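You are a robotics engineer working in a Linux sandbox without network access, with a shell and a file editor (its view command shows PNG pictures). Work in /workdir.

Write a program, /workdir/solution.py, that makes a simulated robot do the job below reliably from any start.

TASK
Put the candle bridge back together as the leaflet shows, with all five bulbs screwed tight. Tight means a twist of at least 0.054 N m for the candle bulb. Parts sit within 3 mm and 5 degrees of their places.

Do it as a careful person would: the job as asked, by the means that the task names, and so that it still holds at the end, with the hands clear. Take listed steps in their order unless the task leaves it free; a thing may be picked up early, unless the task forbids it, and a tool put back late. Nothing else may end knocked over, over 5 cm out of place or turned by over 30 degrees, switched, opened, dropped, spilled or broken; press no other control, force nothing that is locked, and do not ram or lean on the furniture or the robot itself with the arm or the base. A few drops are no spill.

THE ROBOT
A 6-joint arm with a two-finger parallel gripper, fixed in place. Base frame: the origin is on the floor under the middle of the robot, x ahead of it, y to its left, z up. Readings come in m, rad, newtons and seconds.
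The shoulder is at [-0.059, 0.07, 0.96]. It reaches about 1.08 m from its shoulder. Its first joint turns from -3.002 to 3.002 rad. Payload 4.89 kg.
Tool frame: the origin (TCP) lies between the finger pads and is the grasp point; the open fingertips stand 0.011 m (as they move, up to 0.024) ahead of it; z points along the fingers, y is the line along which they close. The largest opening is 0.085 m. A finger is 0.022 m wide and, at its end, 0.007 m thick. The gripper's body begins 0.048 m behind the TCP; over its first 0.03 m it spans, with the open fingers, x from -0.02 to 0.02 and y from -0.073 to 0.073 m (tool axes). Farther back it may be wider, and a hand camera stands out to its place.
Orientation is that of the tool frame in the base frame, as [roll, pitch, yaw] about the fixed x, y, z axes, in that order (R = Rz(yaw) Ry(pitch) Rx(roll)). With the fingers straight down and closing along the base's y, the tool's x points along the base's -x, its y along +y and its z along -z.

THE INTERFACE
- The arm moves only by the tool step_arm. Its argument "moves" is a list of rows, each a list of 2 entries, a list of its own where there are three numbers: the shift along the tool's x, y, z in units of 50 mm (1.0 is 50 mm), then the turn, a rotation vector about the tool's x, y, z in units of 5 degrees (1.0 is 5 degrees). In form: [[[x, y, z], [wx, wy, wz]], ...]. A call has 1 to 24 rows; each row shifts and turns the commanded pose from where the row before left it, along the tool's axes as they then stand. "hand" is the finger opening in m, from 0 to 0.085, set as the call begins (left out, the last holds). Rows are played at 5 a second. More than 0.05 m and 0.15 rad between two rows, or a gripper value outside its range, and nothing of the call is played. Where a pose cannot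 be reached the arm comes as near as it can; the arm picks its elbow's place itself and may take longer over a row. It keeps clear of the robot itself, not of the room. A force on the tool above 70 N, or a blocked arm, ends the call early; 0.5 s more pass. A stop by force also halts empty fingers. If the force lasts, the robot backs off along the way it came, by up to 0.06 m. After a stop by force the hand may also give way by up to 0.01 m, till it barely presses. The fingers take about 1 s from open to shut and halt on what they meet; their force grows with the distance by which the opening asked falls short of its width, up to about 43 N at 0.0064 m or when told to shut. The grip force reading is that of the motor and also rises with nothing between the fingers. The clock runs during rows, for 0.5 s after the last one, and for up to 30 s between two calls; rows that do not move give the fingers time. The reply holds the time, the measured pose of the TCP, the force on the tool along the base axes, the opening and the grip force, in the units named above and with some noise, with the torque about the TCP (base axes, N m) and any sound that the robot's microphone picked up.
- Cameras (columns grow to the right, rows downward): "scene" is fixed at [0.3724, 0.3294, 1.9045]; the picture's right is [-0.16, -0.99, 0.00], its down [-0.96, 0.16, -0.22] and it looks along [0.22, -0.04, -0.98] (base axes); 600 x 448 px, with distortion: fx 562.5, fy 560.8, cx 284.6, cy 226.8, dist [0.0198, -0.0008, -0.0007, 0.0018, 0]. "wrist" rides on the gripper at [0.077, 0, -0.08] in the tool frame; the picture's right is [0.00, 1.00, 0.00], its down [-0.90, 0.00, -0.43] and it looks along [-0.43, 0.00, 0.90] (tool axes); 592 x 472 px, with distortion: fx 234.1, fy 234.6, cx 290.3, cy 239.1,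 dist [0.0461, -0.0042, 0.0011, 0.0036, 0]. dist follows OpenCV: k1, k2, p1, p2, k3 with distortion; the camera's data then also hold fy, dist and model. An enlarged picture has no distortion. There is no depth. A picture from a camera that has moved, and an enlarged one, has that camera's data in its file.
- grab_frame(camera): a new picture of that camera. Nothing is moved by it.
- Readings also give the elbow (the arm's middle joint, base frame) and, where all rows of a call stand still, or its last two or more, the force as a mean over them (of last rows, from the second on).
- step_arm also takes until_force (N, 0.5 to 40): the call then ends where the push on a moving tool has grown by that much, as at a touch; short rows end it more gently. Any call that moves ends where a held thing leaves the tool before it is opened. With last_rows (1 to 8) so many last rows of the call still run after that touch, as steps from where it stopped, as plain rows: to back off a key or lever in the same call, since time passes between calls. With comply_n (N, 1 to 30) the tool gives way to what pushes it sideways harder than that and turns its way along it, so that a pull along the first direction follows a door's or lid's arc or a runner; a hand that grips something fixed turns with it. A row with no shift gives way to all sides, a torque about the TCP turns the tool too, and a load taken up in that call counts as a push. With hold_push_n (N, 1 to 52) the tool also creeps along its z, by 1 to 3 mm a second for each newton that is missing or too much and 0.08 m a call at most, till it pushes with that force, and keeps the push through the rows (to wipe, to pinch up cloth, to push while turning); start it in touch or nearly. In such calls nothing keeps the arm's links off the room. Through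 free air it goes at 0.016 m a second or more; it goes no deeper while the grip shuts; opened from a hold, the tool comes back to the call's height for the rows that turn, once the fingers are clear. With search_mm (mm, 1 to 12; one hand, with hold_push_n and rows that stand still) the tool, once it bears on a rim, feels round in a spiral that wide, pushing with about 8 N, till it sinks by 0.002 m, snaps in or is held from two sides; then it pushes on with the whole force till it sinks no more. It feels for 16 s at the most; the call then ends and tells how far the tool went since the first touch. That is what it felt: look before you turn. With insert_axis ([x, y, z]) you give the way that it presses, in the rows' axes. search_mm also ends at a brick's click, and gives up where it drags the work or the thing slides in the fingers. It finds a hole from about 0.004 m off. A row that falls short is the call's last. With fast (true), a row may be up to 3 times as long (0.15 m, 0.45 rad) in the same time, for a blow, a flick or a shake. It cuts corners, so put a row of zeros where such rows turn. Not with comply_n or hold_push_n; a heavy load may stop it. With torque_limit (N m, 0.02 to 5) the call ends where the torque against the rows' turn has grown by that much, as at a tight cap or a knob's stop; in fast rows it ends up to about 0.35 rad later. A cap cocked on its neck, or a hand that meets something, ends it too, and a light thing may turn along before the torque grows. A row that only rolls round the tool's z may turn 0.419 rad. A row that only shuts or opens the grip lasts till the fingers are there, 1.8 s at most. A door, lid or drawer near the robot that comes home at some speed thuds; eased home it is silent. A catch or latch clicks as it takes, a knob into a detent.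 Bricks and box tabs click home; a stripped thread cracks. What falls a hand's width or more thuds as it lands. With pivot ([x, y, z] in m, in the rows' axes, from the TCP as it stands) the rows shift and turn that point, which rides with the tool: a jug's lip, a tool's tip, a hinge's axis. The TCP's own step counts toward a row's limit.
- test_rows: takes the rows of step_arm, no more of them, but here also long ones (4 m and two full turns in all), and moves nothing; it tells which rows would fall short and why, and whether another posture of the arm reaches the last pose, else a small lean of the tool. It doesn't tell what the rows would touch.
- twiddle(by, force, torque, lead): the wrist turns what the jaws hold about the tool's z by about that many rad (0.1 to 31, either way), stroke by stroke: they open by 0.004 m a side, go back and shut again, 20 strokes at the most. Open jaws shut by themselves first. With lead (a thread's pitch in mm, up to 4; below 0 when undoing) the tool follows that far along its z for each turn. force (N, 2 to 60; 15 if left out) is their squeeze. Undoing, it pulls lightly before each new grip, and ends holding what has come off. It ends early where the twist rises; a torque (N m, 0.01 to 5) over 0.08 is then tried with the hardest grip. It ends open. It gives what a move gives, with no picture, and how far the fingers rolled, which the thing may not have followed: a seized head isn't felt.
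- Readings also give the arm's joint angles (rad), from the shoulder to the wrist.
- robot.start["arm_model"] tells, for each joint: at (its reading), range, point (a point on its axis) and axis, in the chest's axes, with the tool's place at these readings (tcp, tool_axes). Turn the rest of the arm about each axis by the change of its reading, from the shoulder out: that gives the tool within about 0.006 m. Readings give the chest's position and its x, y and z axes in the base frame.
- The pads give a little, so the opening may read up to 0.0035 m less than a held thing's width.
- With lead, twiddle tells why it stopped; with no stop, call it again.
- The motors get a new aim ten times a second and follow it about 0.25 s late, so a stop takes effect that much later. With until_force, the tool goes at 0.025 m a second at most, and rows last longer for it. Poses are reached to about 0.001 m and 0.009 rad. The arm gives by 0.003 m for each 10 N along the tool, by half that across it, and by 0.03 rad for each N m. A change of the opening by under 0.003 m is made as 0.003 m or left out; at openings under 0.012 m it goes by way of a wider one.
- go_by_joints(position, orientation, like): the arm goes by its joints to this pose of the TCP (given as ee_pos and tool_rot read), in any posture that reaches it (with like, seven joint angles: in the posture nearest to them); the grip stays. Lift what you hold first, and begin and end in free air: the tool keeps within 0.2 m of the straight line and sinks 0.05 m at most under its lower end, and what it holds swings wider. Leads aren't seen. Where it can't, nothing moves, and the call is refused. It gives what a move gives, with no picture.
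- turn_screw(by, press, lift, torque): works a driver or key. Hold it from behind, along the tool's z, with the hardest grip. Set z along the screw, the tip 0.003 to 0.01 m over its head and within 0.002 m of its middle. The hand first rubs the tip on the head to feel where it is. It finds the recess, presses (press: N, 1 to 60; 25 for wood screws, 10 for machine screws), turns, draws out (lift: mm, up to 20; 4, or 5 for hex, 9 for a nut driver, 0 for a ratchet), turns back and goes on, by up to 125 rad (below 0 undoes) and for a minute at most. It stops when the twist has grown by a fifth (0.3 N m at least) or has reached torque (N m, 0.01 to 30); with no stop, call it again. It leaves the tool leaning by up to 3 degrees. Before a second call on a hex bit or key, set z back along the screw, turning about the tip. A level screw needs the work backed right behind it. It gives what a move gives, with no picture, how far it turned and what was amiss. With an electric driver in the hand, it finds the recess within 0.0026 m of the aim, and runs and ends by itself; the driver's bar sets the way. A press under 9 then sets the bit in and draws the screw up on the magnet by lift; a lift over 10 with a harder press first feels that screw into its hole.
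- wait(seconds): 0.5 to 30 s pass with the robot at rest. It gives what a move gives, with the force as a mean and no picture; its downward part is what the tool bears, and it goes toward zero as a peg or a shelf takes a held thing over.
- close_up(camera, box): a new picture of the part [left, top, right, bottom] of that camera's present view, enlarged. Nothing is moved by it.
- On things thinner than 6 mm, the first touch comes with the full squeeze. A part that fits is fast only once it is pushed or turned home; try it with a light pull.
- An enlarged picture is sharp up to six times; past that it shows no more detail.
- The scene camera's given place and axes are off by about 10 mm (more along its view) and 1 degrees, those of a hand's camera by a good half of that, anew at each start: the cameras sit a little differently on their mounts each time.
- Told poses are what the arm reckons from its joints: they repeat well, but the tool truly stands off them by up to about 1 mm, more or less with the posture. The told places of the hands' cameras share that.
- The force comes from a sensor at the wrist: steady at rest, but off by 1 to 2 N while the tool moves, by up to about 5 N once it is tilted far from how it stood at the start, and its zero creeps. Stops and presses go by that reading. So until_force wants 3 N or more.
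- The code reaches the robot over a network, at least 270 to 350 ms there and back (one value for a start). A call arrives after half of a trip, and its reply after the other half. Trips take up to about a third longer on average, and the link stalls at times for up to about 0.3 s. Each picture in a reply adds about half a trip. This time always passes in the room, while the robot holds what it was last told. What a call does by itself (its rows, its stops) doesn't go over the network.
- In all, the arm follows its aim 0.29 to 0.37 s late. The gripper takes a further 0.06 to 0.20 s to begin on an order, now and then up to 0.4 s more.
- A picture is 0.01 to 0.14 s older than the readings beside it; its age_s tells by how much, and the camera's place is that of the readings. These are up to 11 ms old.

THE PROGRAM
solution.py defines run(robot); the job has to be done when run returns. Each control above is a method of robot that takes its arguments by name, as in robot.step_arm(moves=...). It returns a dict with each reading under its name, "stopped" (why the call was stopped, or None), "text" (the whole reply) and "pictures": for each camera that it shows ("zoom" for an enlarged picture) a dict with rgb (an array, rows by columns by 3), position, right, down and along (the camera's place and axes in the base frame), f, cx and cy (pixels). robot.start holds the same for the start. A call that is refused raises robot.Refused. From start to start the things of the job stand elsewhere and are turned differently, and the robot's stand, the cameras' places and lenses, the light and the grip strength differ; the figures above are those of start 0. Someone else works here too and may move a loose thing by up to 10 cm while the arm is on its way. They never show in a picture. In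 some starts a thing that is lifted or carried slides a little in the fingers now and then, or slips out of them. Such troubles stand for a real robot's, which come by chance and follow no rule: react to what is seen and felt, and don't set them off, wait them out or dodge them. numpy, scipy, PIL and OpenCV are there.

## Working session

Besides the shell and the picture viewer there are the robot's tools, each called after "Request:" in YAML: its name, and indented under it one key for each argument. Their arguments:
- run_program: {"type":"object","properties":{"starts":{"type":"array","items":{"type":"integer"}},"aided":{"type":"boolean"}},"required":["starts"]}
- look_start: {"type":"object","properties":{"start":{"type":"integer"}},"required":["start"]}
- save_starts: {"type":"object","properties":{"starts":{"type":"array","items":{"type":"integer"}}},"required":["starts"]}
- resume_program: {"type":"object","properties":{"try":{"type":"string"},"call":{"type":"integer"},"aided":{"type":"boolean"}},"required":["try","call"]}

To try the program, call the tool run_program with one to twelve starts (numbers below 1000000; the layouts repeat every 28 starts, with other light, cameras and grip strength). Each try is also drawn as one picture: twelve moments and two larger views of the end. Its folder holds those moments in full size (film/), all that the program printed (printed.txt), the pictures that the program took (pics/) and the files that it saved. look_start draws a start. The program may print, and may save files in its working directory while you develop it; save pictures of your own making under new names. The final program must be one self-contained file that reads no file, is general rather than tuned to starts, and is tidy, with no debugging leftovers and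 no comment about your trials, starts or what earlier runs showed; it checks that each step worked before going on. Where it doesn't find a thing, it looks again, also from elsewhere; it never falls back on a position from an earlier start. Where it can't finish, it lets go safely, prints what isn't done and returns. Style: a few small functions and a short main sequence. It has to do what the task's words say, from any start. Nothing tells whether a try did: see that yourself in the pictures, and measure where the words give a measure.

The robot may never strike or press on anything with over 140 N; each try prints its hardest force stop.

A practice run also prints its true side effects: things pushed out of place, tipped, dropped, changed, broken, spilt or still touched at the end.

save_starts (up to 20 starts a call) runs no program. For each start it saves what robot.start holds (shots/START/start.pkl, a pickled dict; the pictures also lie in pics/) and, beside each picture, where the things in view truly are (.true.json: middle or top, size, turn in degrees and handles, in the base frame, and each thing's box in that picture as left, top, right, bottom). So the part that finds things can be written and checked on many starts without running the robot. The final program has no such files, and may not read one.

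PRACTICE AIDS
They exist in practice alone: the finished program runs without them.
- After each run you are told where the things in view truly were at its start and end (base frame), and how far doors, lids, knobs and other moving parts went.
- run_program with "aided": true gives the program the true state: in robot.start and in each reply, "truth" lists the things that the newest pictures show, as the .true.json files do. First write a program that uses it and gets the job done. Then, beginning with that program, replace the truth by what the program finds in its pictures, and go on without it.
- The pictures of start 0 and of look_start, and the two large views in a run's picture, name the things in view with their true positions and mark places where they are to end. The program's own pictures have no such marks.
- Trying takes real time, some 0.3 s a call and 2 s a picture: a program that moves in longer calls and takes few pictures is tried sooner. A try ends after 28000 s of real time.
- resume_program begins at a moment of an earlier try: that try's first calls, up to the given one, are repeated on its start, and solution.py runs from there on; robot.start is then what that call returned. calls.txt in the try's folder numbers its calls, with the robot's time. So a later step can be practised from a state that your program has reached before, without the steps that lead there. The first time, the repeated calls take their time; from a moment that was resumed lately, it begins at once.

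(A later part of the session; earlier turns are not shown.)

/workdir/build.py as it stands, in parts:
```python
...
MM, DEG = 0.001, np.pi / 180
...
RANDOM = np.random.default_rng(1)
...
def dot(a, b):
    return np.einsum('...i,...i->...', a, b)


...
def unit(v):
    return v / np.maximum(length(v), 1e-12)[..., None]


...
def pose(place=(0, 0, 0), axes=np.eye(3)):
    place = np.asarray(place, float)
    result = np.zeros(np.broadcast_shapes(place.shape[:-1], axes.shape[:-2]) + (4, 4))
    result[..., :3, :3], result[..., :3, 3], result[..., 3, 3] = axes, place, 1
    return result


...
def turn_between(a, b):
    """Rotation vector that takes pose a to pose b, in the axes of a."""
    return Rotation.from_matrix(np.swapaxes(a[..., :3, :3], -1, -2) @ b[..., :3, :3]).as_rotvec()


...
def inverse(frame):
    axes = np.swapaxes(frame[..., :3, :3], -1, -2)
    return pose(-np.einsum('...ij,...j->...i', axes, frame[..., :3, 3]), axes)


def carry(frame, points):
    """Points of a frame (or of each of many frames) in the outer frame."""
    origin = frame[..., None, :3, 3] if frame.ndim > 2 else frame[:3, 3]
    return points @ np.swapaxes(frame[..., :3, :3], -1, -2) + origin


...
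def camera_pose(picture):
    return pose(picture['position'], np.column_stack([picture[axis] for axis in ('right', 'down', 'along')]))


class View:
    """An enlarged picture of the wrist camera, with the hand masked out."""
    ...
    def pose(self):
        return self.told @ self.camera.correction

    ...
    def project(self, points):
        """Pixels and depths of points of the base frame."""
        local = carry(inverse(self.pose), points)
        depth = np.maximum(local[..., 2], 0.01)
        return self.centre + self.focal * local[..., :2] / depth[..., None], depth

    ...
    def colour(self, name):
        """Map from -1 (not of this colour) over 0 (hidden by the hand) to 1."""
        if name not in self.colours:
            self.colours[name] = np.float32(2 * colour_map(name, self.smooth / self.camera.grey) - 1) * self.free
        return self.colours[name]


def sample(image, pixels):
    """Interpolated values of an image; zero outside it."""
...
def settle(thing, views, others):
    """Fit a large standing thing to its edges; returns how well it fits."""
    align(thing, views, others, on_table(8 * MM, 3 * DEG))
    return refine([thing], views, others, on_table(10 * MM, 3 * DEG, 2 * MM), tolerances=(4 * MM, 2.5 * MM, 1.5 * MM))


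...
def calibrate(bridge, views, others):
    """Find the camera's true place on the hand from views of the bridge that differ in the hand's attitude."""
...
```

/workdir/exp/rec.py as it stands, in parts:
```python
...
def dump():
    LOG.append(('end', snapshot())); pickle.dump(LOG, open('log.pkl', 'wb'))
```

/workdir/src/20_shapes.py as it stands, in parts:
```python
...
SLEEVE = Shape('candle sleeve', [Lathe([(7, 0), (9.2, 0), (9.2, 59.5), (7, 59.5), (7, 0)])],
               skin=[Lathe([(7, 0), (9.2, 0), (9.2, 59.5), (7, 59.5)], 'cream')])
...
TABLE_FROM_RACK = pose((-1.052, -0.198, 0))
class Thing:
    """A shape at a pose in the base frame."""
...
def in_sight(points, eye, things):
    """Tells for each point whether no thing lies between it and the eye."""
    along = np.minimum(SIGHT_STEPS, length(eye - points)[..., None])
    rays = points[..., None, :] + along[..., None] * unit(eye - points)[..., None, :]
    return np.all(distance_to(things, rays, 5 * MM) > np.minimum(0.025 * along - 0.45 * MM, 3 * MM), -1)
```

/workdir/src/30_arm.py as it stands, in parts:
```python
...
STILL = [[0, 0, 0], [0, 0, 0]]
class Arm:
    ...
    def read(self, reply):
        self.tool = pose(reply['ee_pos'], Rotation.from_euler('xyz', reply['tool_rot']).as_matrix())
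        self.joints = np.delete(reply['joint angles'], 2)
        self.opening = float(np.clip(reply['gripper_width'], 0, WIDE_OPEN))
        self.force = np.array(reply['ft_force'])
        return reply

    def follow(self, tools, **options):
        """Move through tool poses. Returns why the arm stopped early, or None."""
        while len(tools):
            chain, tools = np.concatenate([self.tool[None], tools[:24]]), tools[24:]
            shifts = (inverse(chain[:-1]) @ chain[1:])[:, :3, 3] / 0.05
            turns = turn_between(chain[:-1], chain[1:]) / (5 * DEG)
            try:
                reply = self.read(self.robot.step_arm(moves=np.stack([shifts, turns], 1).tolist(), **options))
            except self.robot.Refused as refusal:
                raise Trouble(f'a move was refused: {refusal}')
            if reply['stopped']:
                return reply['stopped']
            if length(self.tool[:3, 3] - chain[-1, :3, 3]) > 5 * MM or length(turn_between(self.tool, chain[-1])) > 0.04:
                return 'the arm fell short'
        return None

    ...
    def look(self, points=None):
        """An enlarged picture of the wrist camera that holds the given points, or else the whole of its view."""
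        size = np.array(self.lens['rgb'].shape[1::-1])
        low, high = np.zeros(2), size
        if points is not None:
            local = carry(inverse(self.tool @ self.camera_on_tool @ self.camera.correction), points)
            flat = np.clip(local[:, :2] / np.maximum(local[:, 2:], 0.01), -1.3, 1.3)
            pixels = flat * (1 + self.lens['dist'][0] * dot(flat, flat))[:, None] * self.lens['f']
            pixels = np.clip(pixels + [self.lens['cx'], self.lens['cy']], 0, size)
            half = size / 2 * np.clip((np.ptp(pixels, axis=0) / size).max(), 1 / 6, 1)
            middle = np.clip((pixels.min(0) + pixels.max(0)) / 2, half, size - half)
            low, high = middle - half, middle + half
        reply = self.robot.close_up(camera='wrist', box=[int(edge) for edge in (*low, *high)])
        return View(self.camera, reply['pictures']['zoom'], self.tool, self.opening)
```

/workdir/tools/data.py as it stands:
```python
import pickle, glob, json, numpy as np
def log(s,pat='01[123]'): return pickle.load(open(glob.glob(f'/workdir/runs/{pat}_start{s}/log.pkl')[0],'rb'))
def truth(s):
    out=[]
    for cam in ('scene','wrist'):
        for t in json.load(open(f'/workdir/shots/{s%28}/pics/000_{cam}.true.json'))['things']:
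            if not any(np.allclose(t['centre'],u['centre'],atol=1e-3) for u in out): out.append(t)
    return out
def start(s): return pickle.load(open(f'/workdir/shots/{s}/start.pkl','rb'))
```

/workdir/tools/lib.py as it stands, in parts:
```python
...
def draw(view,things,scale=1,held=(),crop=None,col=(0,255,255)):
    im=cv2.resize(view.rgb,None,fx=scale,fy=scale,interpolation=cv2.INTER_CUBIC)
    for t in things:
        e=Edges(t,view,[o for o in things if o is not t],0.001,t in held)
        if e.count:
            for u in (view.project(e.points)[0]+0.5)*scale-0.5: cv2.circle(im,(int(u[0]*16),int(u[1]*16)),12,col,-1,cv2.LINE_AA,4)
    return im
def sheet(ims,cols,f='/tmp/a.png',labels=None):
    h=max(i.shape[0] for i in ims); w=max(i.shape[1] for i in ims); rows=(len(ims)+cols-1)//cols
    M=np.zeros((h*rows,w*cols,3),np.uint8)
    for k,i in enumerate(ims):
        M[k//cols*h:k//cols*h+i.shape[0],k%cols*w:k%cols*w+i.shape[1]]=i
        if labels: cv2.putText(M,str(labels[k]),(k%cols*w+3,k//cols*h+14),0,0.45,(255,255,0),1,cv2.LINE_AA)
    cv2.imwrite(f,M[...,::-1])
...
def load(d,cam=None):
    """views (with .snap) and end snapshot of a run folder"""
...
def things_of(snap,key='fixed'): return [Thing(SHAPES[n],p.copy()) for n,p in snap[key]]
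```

Request:
run_program:
  starts: [0]

```text
start 0: the program ran to its end; ended at 145 s after 92 calls; force stops 0; side effects: none; picture: runs/016_start0/film.png
truly, at the start (base frame, m): candle bridge middle [0.726, 0.238, 0.821], turned -85.0 degrees; drip ring middle [0.851, 0.568, 0.746], turned 28.0 degrees; candle sleeve middle [0.551, 0.391, 0.77], turned -150.0 degrees; drip ring middle [0.552, 0.653, 0.746], turned 87.0 degrees; candle sleeve middle [0.645, 0.502, 0.782], turned -72.0 degrees; drip ring middle [0.843, 0.456, 0.746], turned -101.0 degrees; candle sleeve middle [0.632, 0.648, 0.77], turned -111.0 degrees; drip ring middle [0.814, 0.668, 0.746], turned -153.0 degrees; candle sleeve middle [0.556, 0.448, 0.782], turned -62.0 degrees; drip ring middle [0.765, 0.485, 0.758], turned -90.0 degrees; candle sleeve middle [0.563, 0.325, 0.77], turned -100.0 degrees; fir tree middle [0.582, 0.229, 0.777], turned -32.0 degrees; toadstool middle [0.508, 0.161, 0.768], turned -94.0 degrees; fir tree middle [0.848, 0.117, 0.777], turned 10.0 degrees; candle bulb middle [0.641, -0.155, 0.748], turned -179.0 degrees; candle bulb middle [0.649, 0.134, 0.747], turned 100.0 degrees
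truly, at the end (base frame, m): candle bridge middle [0.726, 0.238, 0.821], turned -85.0 degrees; drip ring middle [0.851, 0.568, 0.746], turned 28.0 degrees; candle sleeve middle [0.551, 0.391, 0.77], turned -150.0 degrees; drip ring middle [0.552, 0.653, 0.746], turned 87.0 degrees; candle sleeve middle [0.645, 0.502, 0.782], turned -72.0 degrees; drip ring middle [0.843, 0.456, 0.746], turned -101.0 degrees; candle sleeve middle [0.632, 0.648, 0.77], turned -111.0 degrees; drip ring middle [0.814, 0.668, 0.746], turned -153.0 degrees; candle sleeve middle [0.556, 0.448, 0.782], turned -62.0 degrees; drip ring middle [0.765, 0.485, 0.758], turned -90.0 degrees; candle sleeve middle [0.563, 0.325, 0.77], turned -100.0 degrees; fir tree middle [0.582, 0.229, 0.777], turned -32.0 degrees; toadstool middle [0.508, 0.161, 0.768], turned -94.0 degrees; fir tree middle [0.848, 0.117, 0.777], turned 10.0 degrees; candle bulb middle [0.641, -0.155, 0.748], turned -179.0 degrees; candle bulb middle [0.649, 0.134, 0.747], turned 100.0 degrees
[0.2, 0, 0]
[[ 0.   0.   0.   1.1  1.1  1.1  1.1  1.1  2.4  2.3  2.3  2.3]
 [ 0.   0.   0.   0.3  0.2  0.3  0.3  0.3  0.6  0.5  0.5  0.5]
 [ 0.   0.   0.  -0.1 -0.1 -0.1 -0.1 -0.1 -0.3 -0.2 -0.2 -0.2]]
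[-0.2, 0, 0]
[[ 2.3  2.3  2.3  2.3  2.3  0.9  1.   1.   1.   1.  -0.  -0. ]
 [ 0.5  0.5  0.5  0.5  0.5  0.4  0.4  0.4  0.4  0.4  0.1  0.1]
 [-0.2 -0.2 -0.2 -0.2 -0.2 -0.2 -0.2 -0.2 -0.2 -0.2 -0.3 -0.3]]
[0, 0.2, 0]
[[-0.  -0.  -0.1 -0.1 -0.1 -0.1 -0.1 -0.2 -0.2 -0.2 -0.2 -0.2]
 [ 0.1  1.2  1.2  1.2  1.2  1.2  1.2  2.3  2.2  2.2  2.2  2.2]
 [-0.3  0.1  0.1  0.1  0.1  0.1  0.1 -0.3 -0.3 -0.3 -0.3 -0.3]]
[0, 0, 0.2]
[[-0.2 -0.2 -0.2 -0.4 -0.3 -0.3 -0.3 -0.3 -0.2 -0.1 -0.1 -0.1]
 [ 2.9  2.8  2.8  3.   2.9  3.   2.9  3.   3.   3.   3.   3. ]
 [ 0.2  0.2  0.1  1.4  1.3  1.3  1.3  1.3  2.5  2.4  2.4  2.4]]
detours
[[ 0.5  0.5  0.6  0.7  1.1  1.3  1.4  1.5  1.6  1.6]
 [-0.1 -0.1 -0.1 -0.1  0.   0.  -0.1 -0.1 -0.1 -0.1]
 [-0.1  0.   0.  -0.2 -0.   0.4  0.3  0.4  0.3 -0.1]]
[[ 0.6  0.9  1.   1.6  2.   2.   2.1  2.2  2.6  2.8]
 [ 0.1 -0.2 -0.2 -0.2 -0.2 -0.2 -0.1 -0.2 -0.2 -0.2]
 [ 0.3  0.4  0.5  0.6  0.8  0.2  0.4  0.6 -0.1  0.1]]
[[-0.1  0.6  0.3  0.5  0.6  0.8  1.2  1.5  1.7  1.6]
 [ 0.   0.4  0.2  0.3  0.6  0.3  0.3  0.8  0.4  0.1]
 [ 0.4  0.4  0.4  0.4  0.3 -0.4  0.2  0.3  0.1 -0. ]]
[[ 0.1  0.2  0.1 -0.   0.2 -0.  -0.1  0.1  0.1  0.1  0.  -0. ]
 [ 0.1  0.   0.1  0.2  0.2  0.3  0.1  0.2  0.1  0.2  0.   0.2]
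 [ 2.   4.1  6.2  8.  10.  12.1 14.1 16.1 18.  20.  22.  24.1]]
```

```bash
cd /workdir
python3 - <<'E'
s=open('src/30_arm.py').read()
s=s.replace("""            chain, tools = np.concatenate([self.tool[None], tools[:24]]), tools[24:]
            shifts = (inverse(chain[:-1]) @ chain[1:])[:, :3, 3] / 0.05
            turns = turn_between(chain[:-1], chain[1:]) / (5 * DEG)
            try:
                reply = self.read(self.robot.step_arm(moves=np.stack([shifts, turns], 1).tolist(), **options))
""","""            chain, tools = np.concatenate([self.tool[None], tools[:22]]), tools[22:]
            shifts = (inverse(chain[:-1]) @ chain[1:])[:, :3, 3] / 0.05
            turns = turn_between(chain[:-1], chain[1:]) / (5 * DEG)
            rows = np.stack([shifts, turns], 1).tolist() + [STILL, STILL]
            try:
                reply = self.read(self.robot.step_arm(moves=rows, **options))
""")
s=s.replace("""        return View(self.camera, reply['pictures']['zoom'], self.tool, self.opening)""","""        picture = reply['pictures']['zoom']
        return View(self.camera, picture, camera_pose(picture) @ inverse(self.camera_on_tool), self.opening)""")
open('src/30_arm.py','w').write(s)
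E
cat >> tools/lib.py <<'E'
def classes(v):
    im=np.zeros(v.rgb.shape,np.float32)
    for n,c in (('brass',(255,160,0)),('cream',(0,200,255)),('white',(255,255,255)),('green',(0,255,0)),('red',(255,0,0))):
        im+=np.maximum(v.colour(n),0)[...,None]*np.array(c)
    return np.uint8(np.clip(im,0,255))
def recal(d):
    V,end=load(d); s=V[3].snap; V[0].camera.mount=s['mount'].copy(); T=things_of(s); bridge=T[0]; before=bridge.pose
    calibrate(bridge,V[3:9],[T[4]])
    for t in T[1:5]: t.pose=bridge.pose@inverse(before)@t.pose; settle(t,V[:9],T[:5])
    f=T[3].pose@TABLE_FROM_RACK; f[2,3]=bridge.pose[2,3]; T[5].pose=T[6].pose=f
    return V,T
E
cat > /tmp/t1.py <<'E'
exec(open('/workdir/tools/lib.py').read())
ims=[]
for d,ks in (('014_start0',(9,13)),('014_start20',(9,13)),('014_start23',(9,13)),('015_start10',(9,13))):
    V,end=load(d)
    for k in ks: ims+=[V[k].rgb,classes(V[k])]
sheet(ims,4)
E
python3 /tmp/t1.py
```

```text
(no output)
```

View /tmp/a.png

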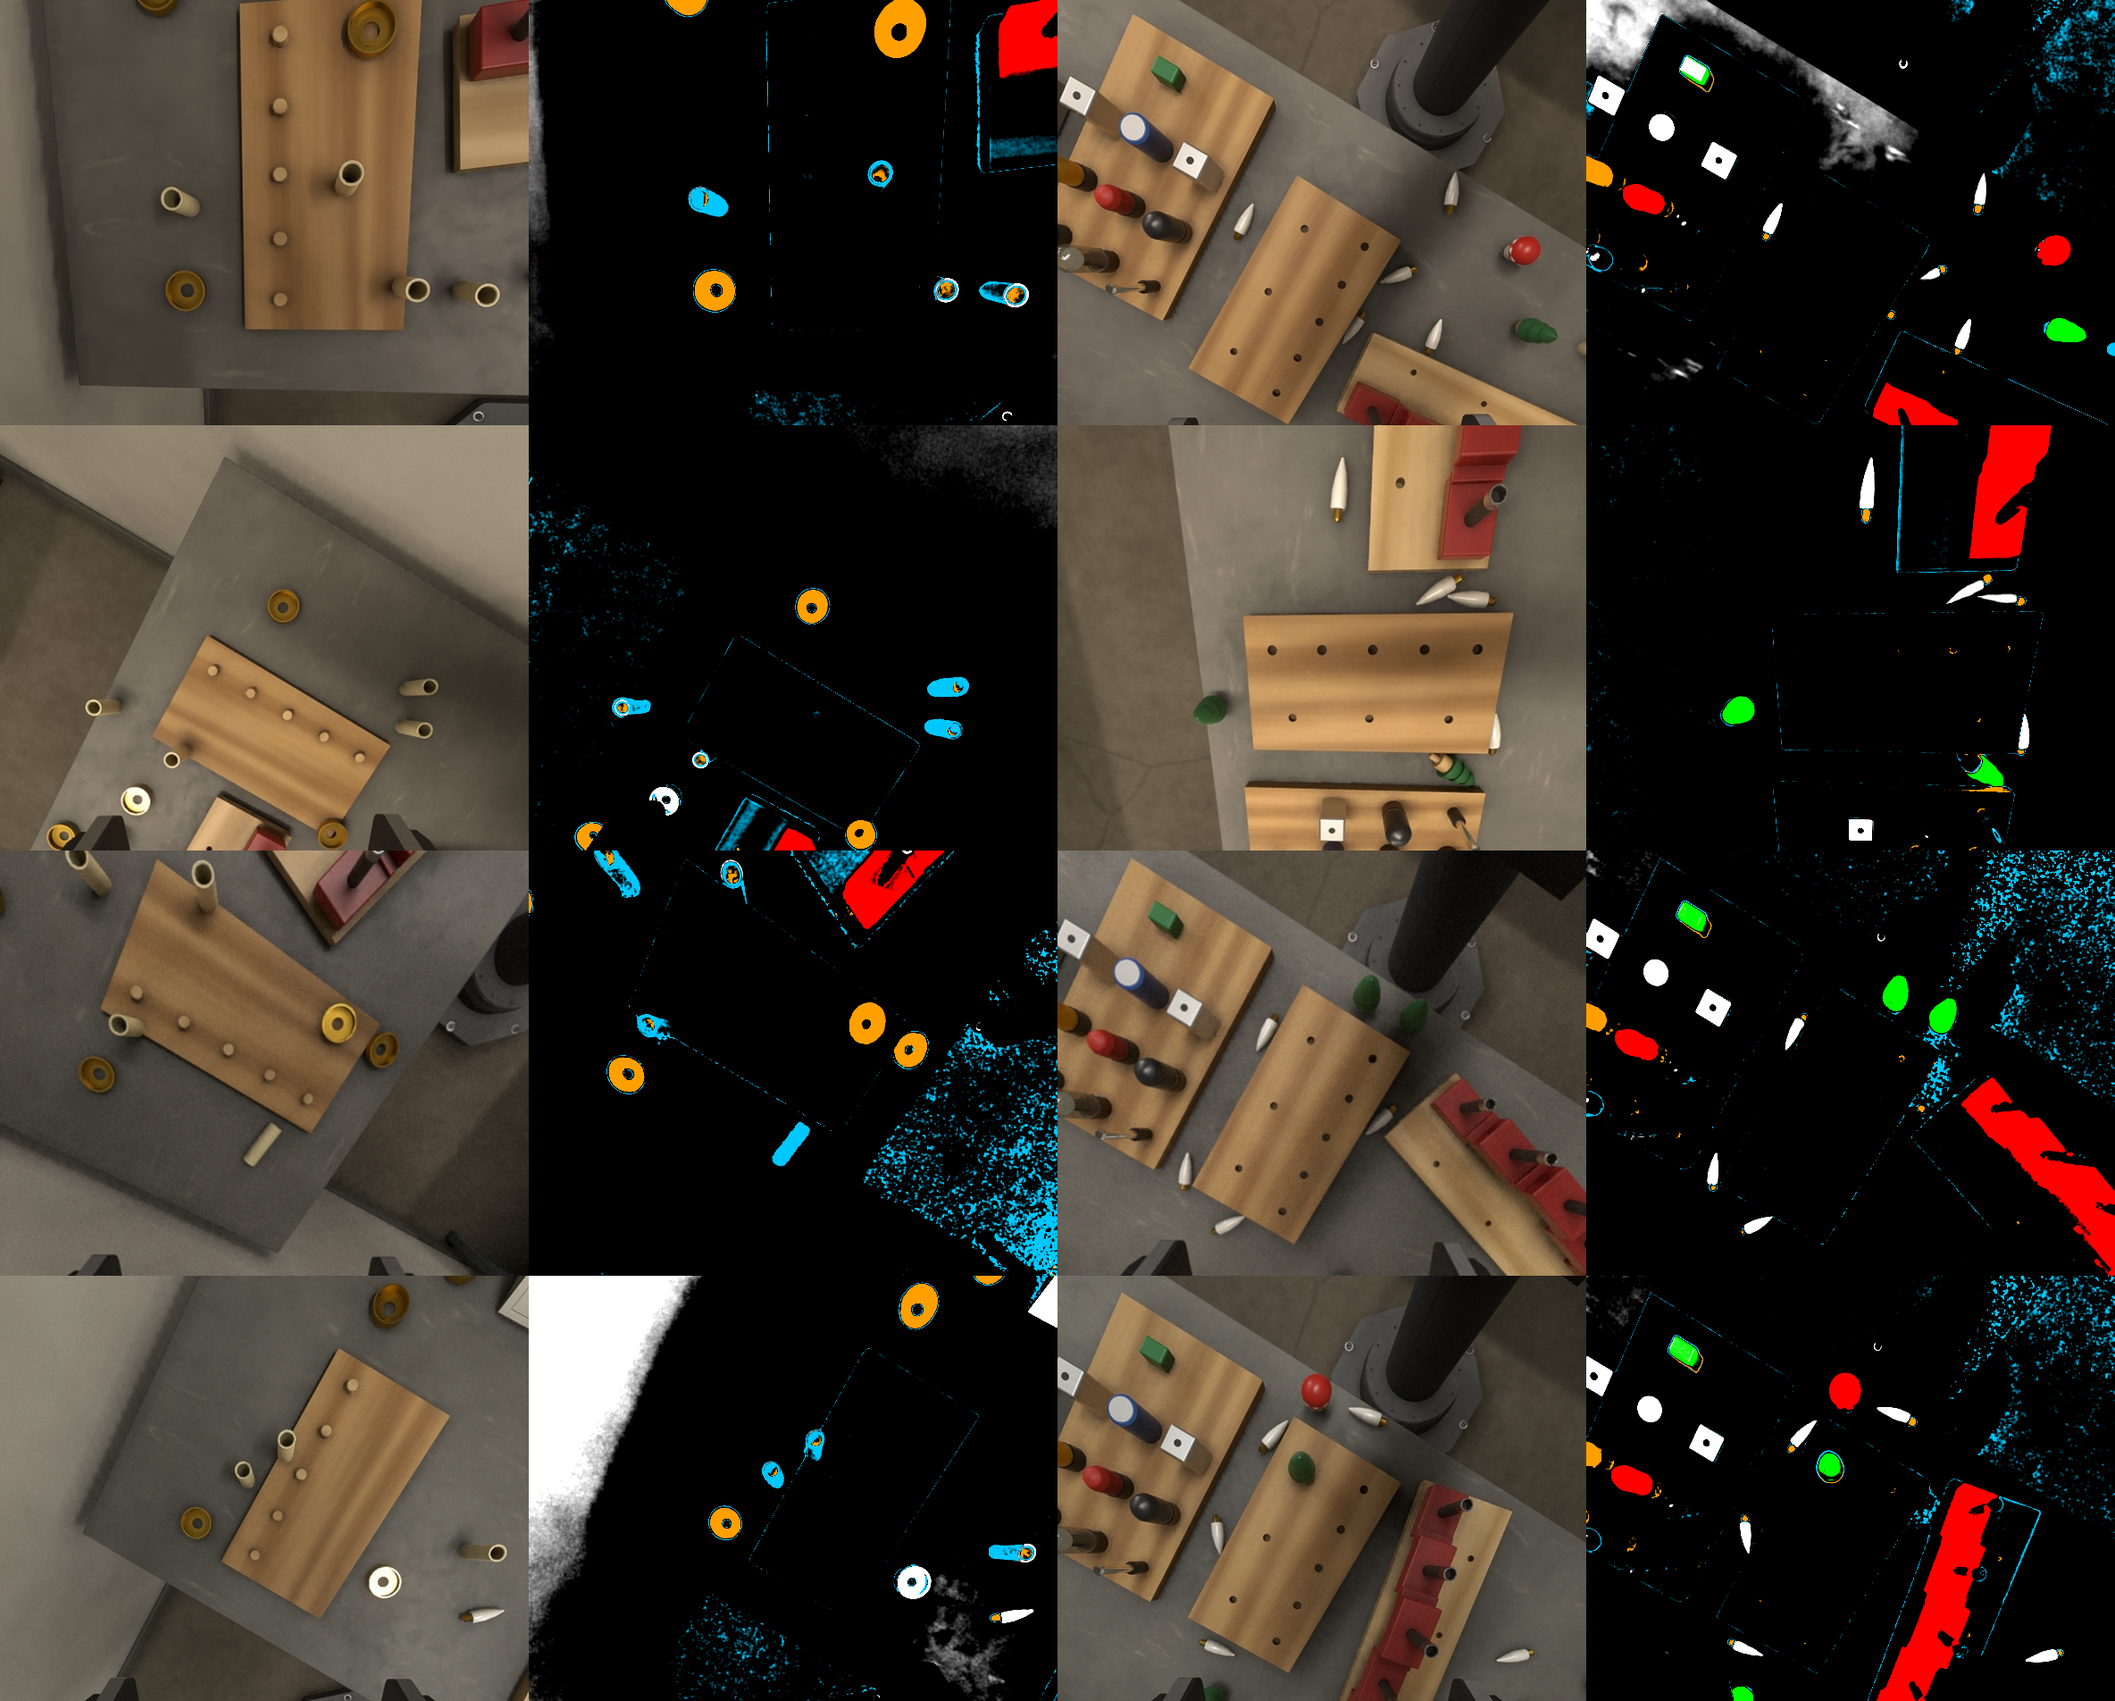

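```bash
cd /workdir; cat > /tmp/t1.py <<'E'
exec(open('/workdir/tools/lib.py').read())
D={}
for d in ('015_start0','014_start20','014_start23','015_start10'):
    V,T=recal(d); st=int(d.split('start')[1]); D[st]=(V,T)
    print(st,V[0].camera.grey)
    def stat(name,pts,nrm=None,extra=[]):
        out=[]
        for v in V[3:]:
            px,_=v.project(pts); ok=(sample(v.free,px)>0.99)&in_sight(pts,v.eye,T+extra)
            if nrm is not None: ok&=dot(unit(v.eye-pts),unit(nrm))>0.3
            c=np.log(sample(v.smooth,px)[ok]/v.camera.grey+0.04); out.append(np.c_[c[:,1],c[:,0]-c[:,1],c[:,1]-c[:,2]])
        o=np.vstack(out)
        if len(o)>5: print('  %-8s'%name,len(o),' | '.join(' '.join('%5.2f'%x for x in np.percentile(o[:,k],[5,50,95])) for k in range(3)))
    for t in truth(st):
        if t['name']=='candle sleeve' and t['tilt']<2:
            th=Thing(SLEEVE,pose(np.array(t['centre'])-SLEEVE.middle+[0,0,.001])); _,p,n=SLEEVE.skin[0]; k=np.abs(n[:,2])<1e-9
            stat('sl%d'%(t['centre'][2]*1e3),carry(th.pose,p[k]),n[k],[th])
    for b in T[1:3]+T[:1]: _,p,n=b.shape.skin[-1]; stat(b.shape.name[:8],carry(b.pose,p))
    stat('table',carry(T[5].pose,np.c_[RANDOM.uniform(.02,1,300),RANDOM.uniform(.02,.5,300),np.zeros(300)+.001]))
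pickle.dump({s:([(v.rgb,v.meta,v.tool) for v in V],V[0].camera.mount,V[0].camera.grey,[(t.shape.name,t.pose) for t in T]) for s,(V,T) in D.items()},open('/tmp/four.pkl','wb'))
E
python3 /tmp/t1.py
```

```text
0 [87.399 80.42  70.134]
  peg boar 14 -0.58  0.25  0.40 |  0.21  0.25  0.42 |  0.36  0.39  1.09
  hole boa 21  0.08  0.41  0.52 |  0.17  0.20  0.24 |  0.27  0.30  0.34
  candle b 17  0.57  0.62  0.69 |  0.11  0.12  0.14 |  0.17  0.19  0.27
  table    608 -0.73  0.07  0.58 | -0.03  0.00  0.22 | -0.02  0.01  0.32
20 [117.327 107.623  92.337]
  sl782    128 -0.22  0.17  0.41 |  0.04  0.10  0.20 |  0.16  0.25  0.40
  sl770    28 -0.30  0.00  0.29 |  0.05  0.06  0.07 |  0.15  0.20  0.23
  sl770    93 -0.37  0.11  0.40 |  0.03  0.07  0.12 |  0.11  0.22  0.30
  sl770    110 -0.24  0.26  0.46 |  0.04  0.05  0.10 |  0.15  0.20  0.29
  sl770    33 -0.23  0.06  0.28 |  0.05  0.07  0.09 |  0.16  0.21  0.27
  peg boar 347 -0.13  0.21  0.38 |  0.18  0.21  0.26 |  0.29  0.36  0.43
  hole boa 242 -0.29  0.29  0.45 |  0.17  0.19  0.25 |  0.26  0.31  0.36
  candle b 331  0.13  0.46  0.59 |  0.11  0.14  0.20 |  0.16  0.25  0.36
  table    812 -0.43  0.00  0.20 | -0.01  0.00  0.04 | -0.02  0.00  0.07
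23 [91.447 86.73  78.509]
  sl770    37 -0.26  0.19  0.41 |  0.04  0.06  0.12 |  0.17  0.21  0.30
  sl782    60 -0.28  0.37  0.57 |  0.04  0.07  0.12 |  0.19  0.22  0.33
  sl770    90 -0.23  0.31  0.62 |  0.04  0.06  0.10 |  0.18  0.21  0.28
  peg boar 267 -0.32  0.15  0.34 |  0.19  0.23  0.29 |  0.29  0.35  0.75
  hole boa 295 -0.28  0.33  0.52 |  0.17  0.21  0.27 |  0.26  0.30  0.39
  candle b 381  0.20  0.45  0.65 |  0.12  0.15  0.20 |  0.19  0.26  0.34
  table    834 -0.46 -0.01  0.24 | -0.01  0.00  0.09 | -0.02  0.00  0.18
10 [84.876 81.305 73.214]
  sl770    131 -0.27  0.16  0.54 |  0.04  0.06  0.09 |  0.16  0.20  0.28
  sl770    49 -0.07  0.25  0.59 |  0.04  0.05  0.07 |  0.13  0.19  0.23
  sl770    88 -0.09  0.27  0.57 |  0.05  0.06  0.11 |  0.17  0.21  0.31
  peg boar 144  0.05  0.27  0.40 |  0.20  0.23  0.26 |  0.30  0.33  0.39
  hole boa 395 -0.51  0.36  0.56 |  0.17  0.21  0.27 |  0.26  0.32  0.44
  candle b 348  0.06  0.50  0.72 |  0.12  0.15  0.20 |  0.18  0.26  0.35
  table    812 -0.44  0.07  0.31 | -0.02 -0.00  0.09 | -0.03 -0.00  0.21
```

```bash
cd /workdir; cat > /tmp/t1.py <<'E'
exec(open('/workdir/tools/lib.py').read())
V,T=recal('015_start0'); V2,end=load('015_start0')
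for t,u,w in zip(T,things_of(end),things_of(V[3].snap)): print(t.shape.name,t.pose[:3,3],t.pose[:2,0],u.pose[:3,3],u.pose[:2,0],w.pose[:3,3],w.pose[:2,0])
sheet([draw(v,T[:6]) for v in V[:3]],3)
E
python3 /tmp/t1.py
```

```text
candle bridge [0.725 0.239 0.742] [ 0.087 -0.996] [0.725 0.239 0.742] [ 0.087 -0.996] [0.732 0.238 0.739] [ 0.089 -0.996]
peg board [0.652 0.521 0.741] [ 0.005 -1.   ] [0.652 0.521 0.741] [ 0.005 -1.   ] [0.66  0.52  0.738] [ 0.004 -1.   ]
hole board [ 0.703 -0.049  0.741] [-0.026 -1.   ] [ 0.703 -0.049  0.741] [-0.026 -1.   ] [ 0.712 -0.053  0.741] [-0.022 -1.   ]
valve rack [ 0.652 -0.275  0.739] [-0.005  1.   ] [ 0.652 -0.275  0.739] [-0.005  1.   ] [ 0.663 -0.282  0.74 ] [0.001 1.   ]
leaflet [0.889 0.23  0.746] [ 0.048 -0.999] [0.889 0.23  0.746] [ 0.048 -0.999] [0.9   0.224 0.741] [ 0.103 -0.995]
table [ 0.855 -1.326  0.742] [-0.005  1.   ] [ 0.855 -1.326  0.742] [-0.005  1.   ] [ 0.86  -1.334  0.739] [0.001 1.   ]
wall and radio [ 0.855 -1.326  0.742] [-0.005  1.   ] [ 0.855 -1.326  0.742] [-0.005  1.   ] [ 0.86  -1.334  0.739] [0.001 1.   ]
```

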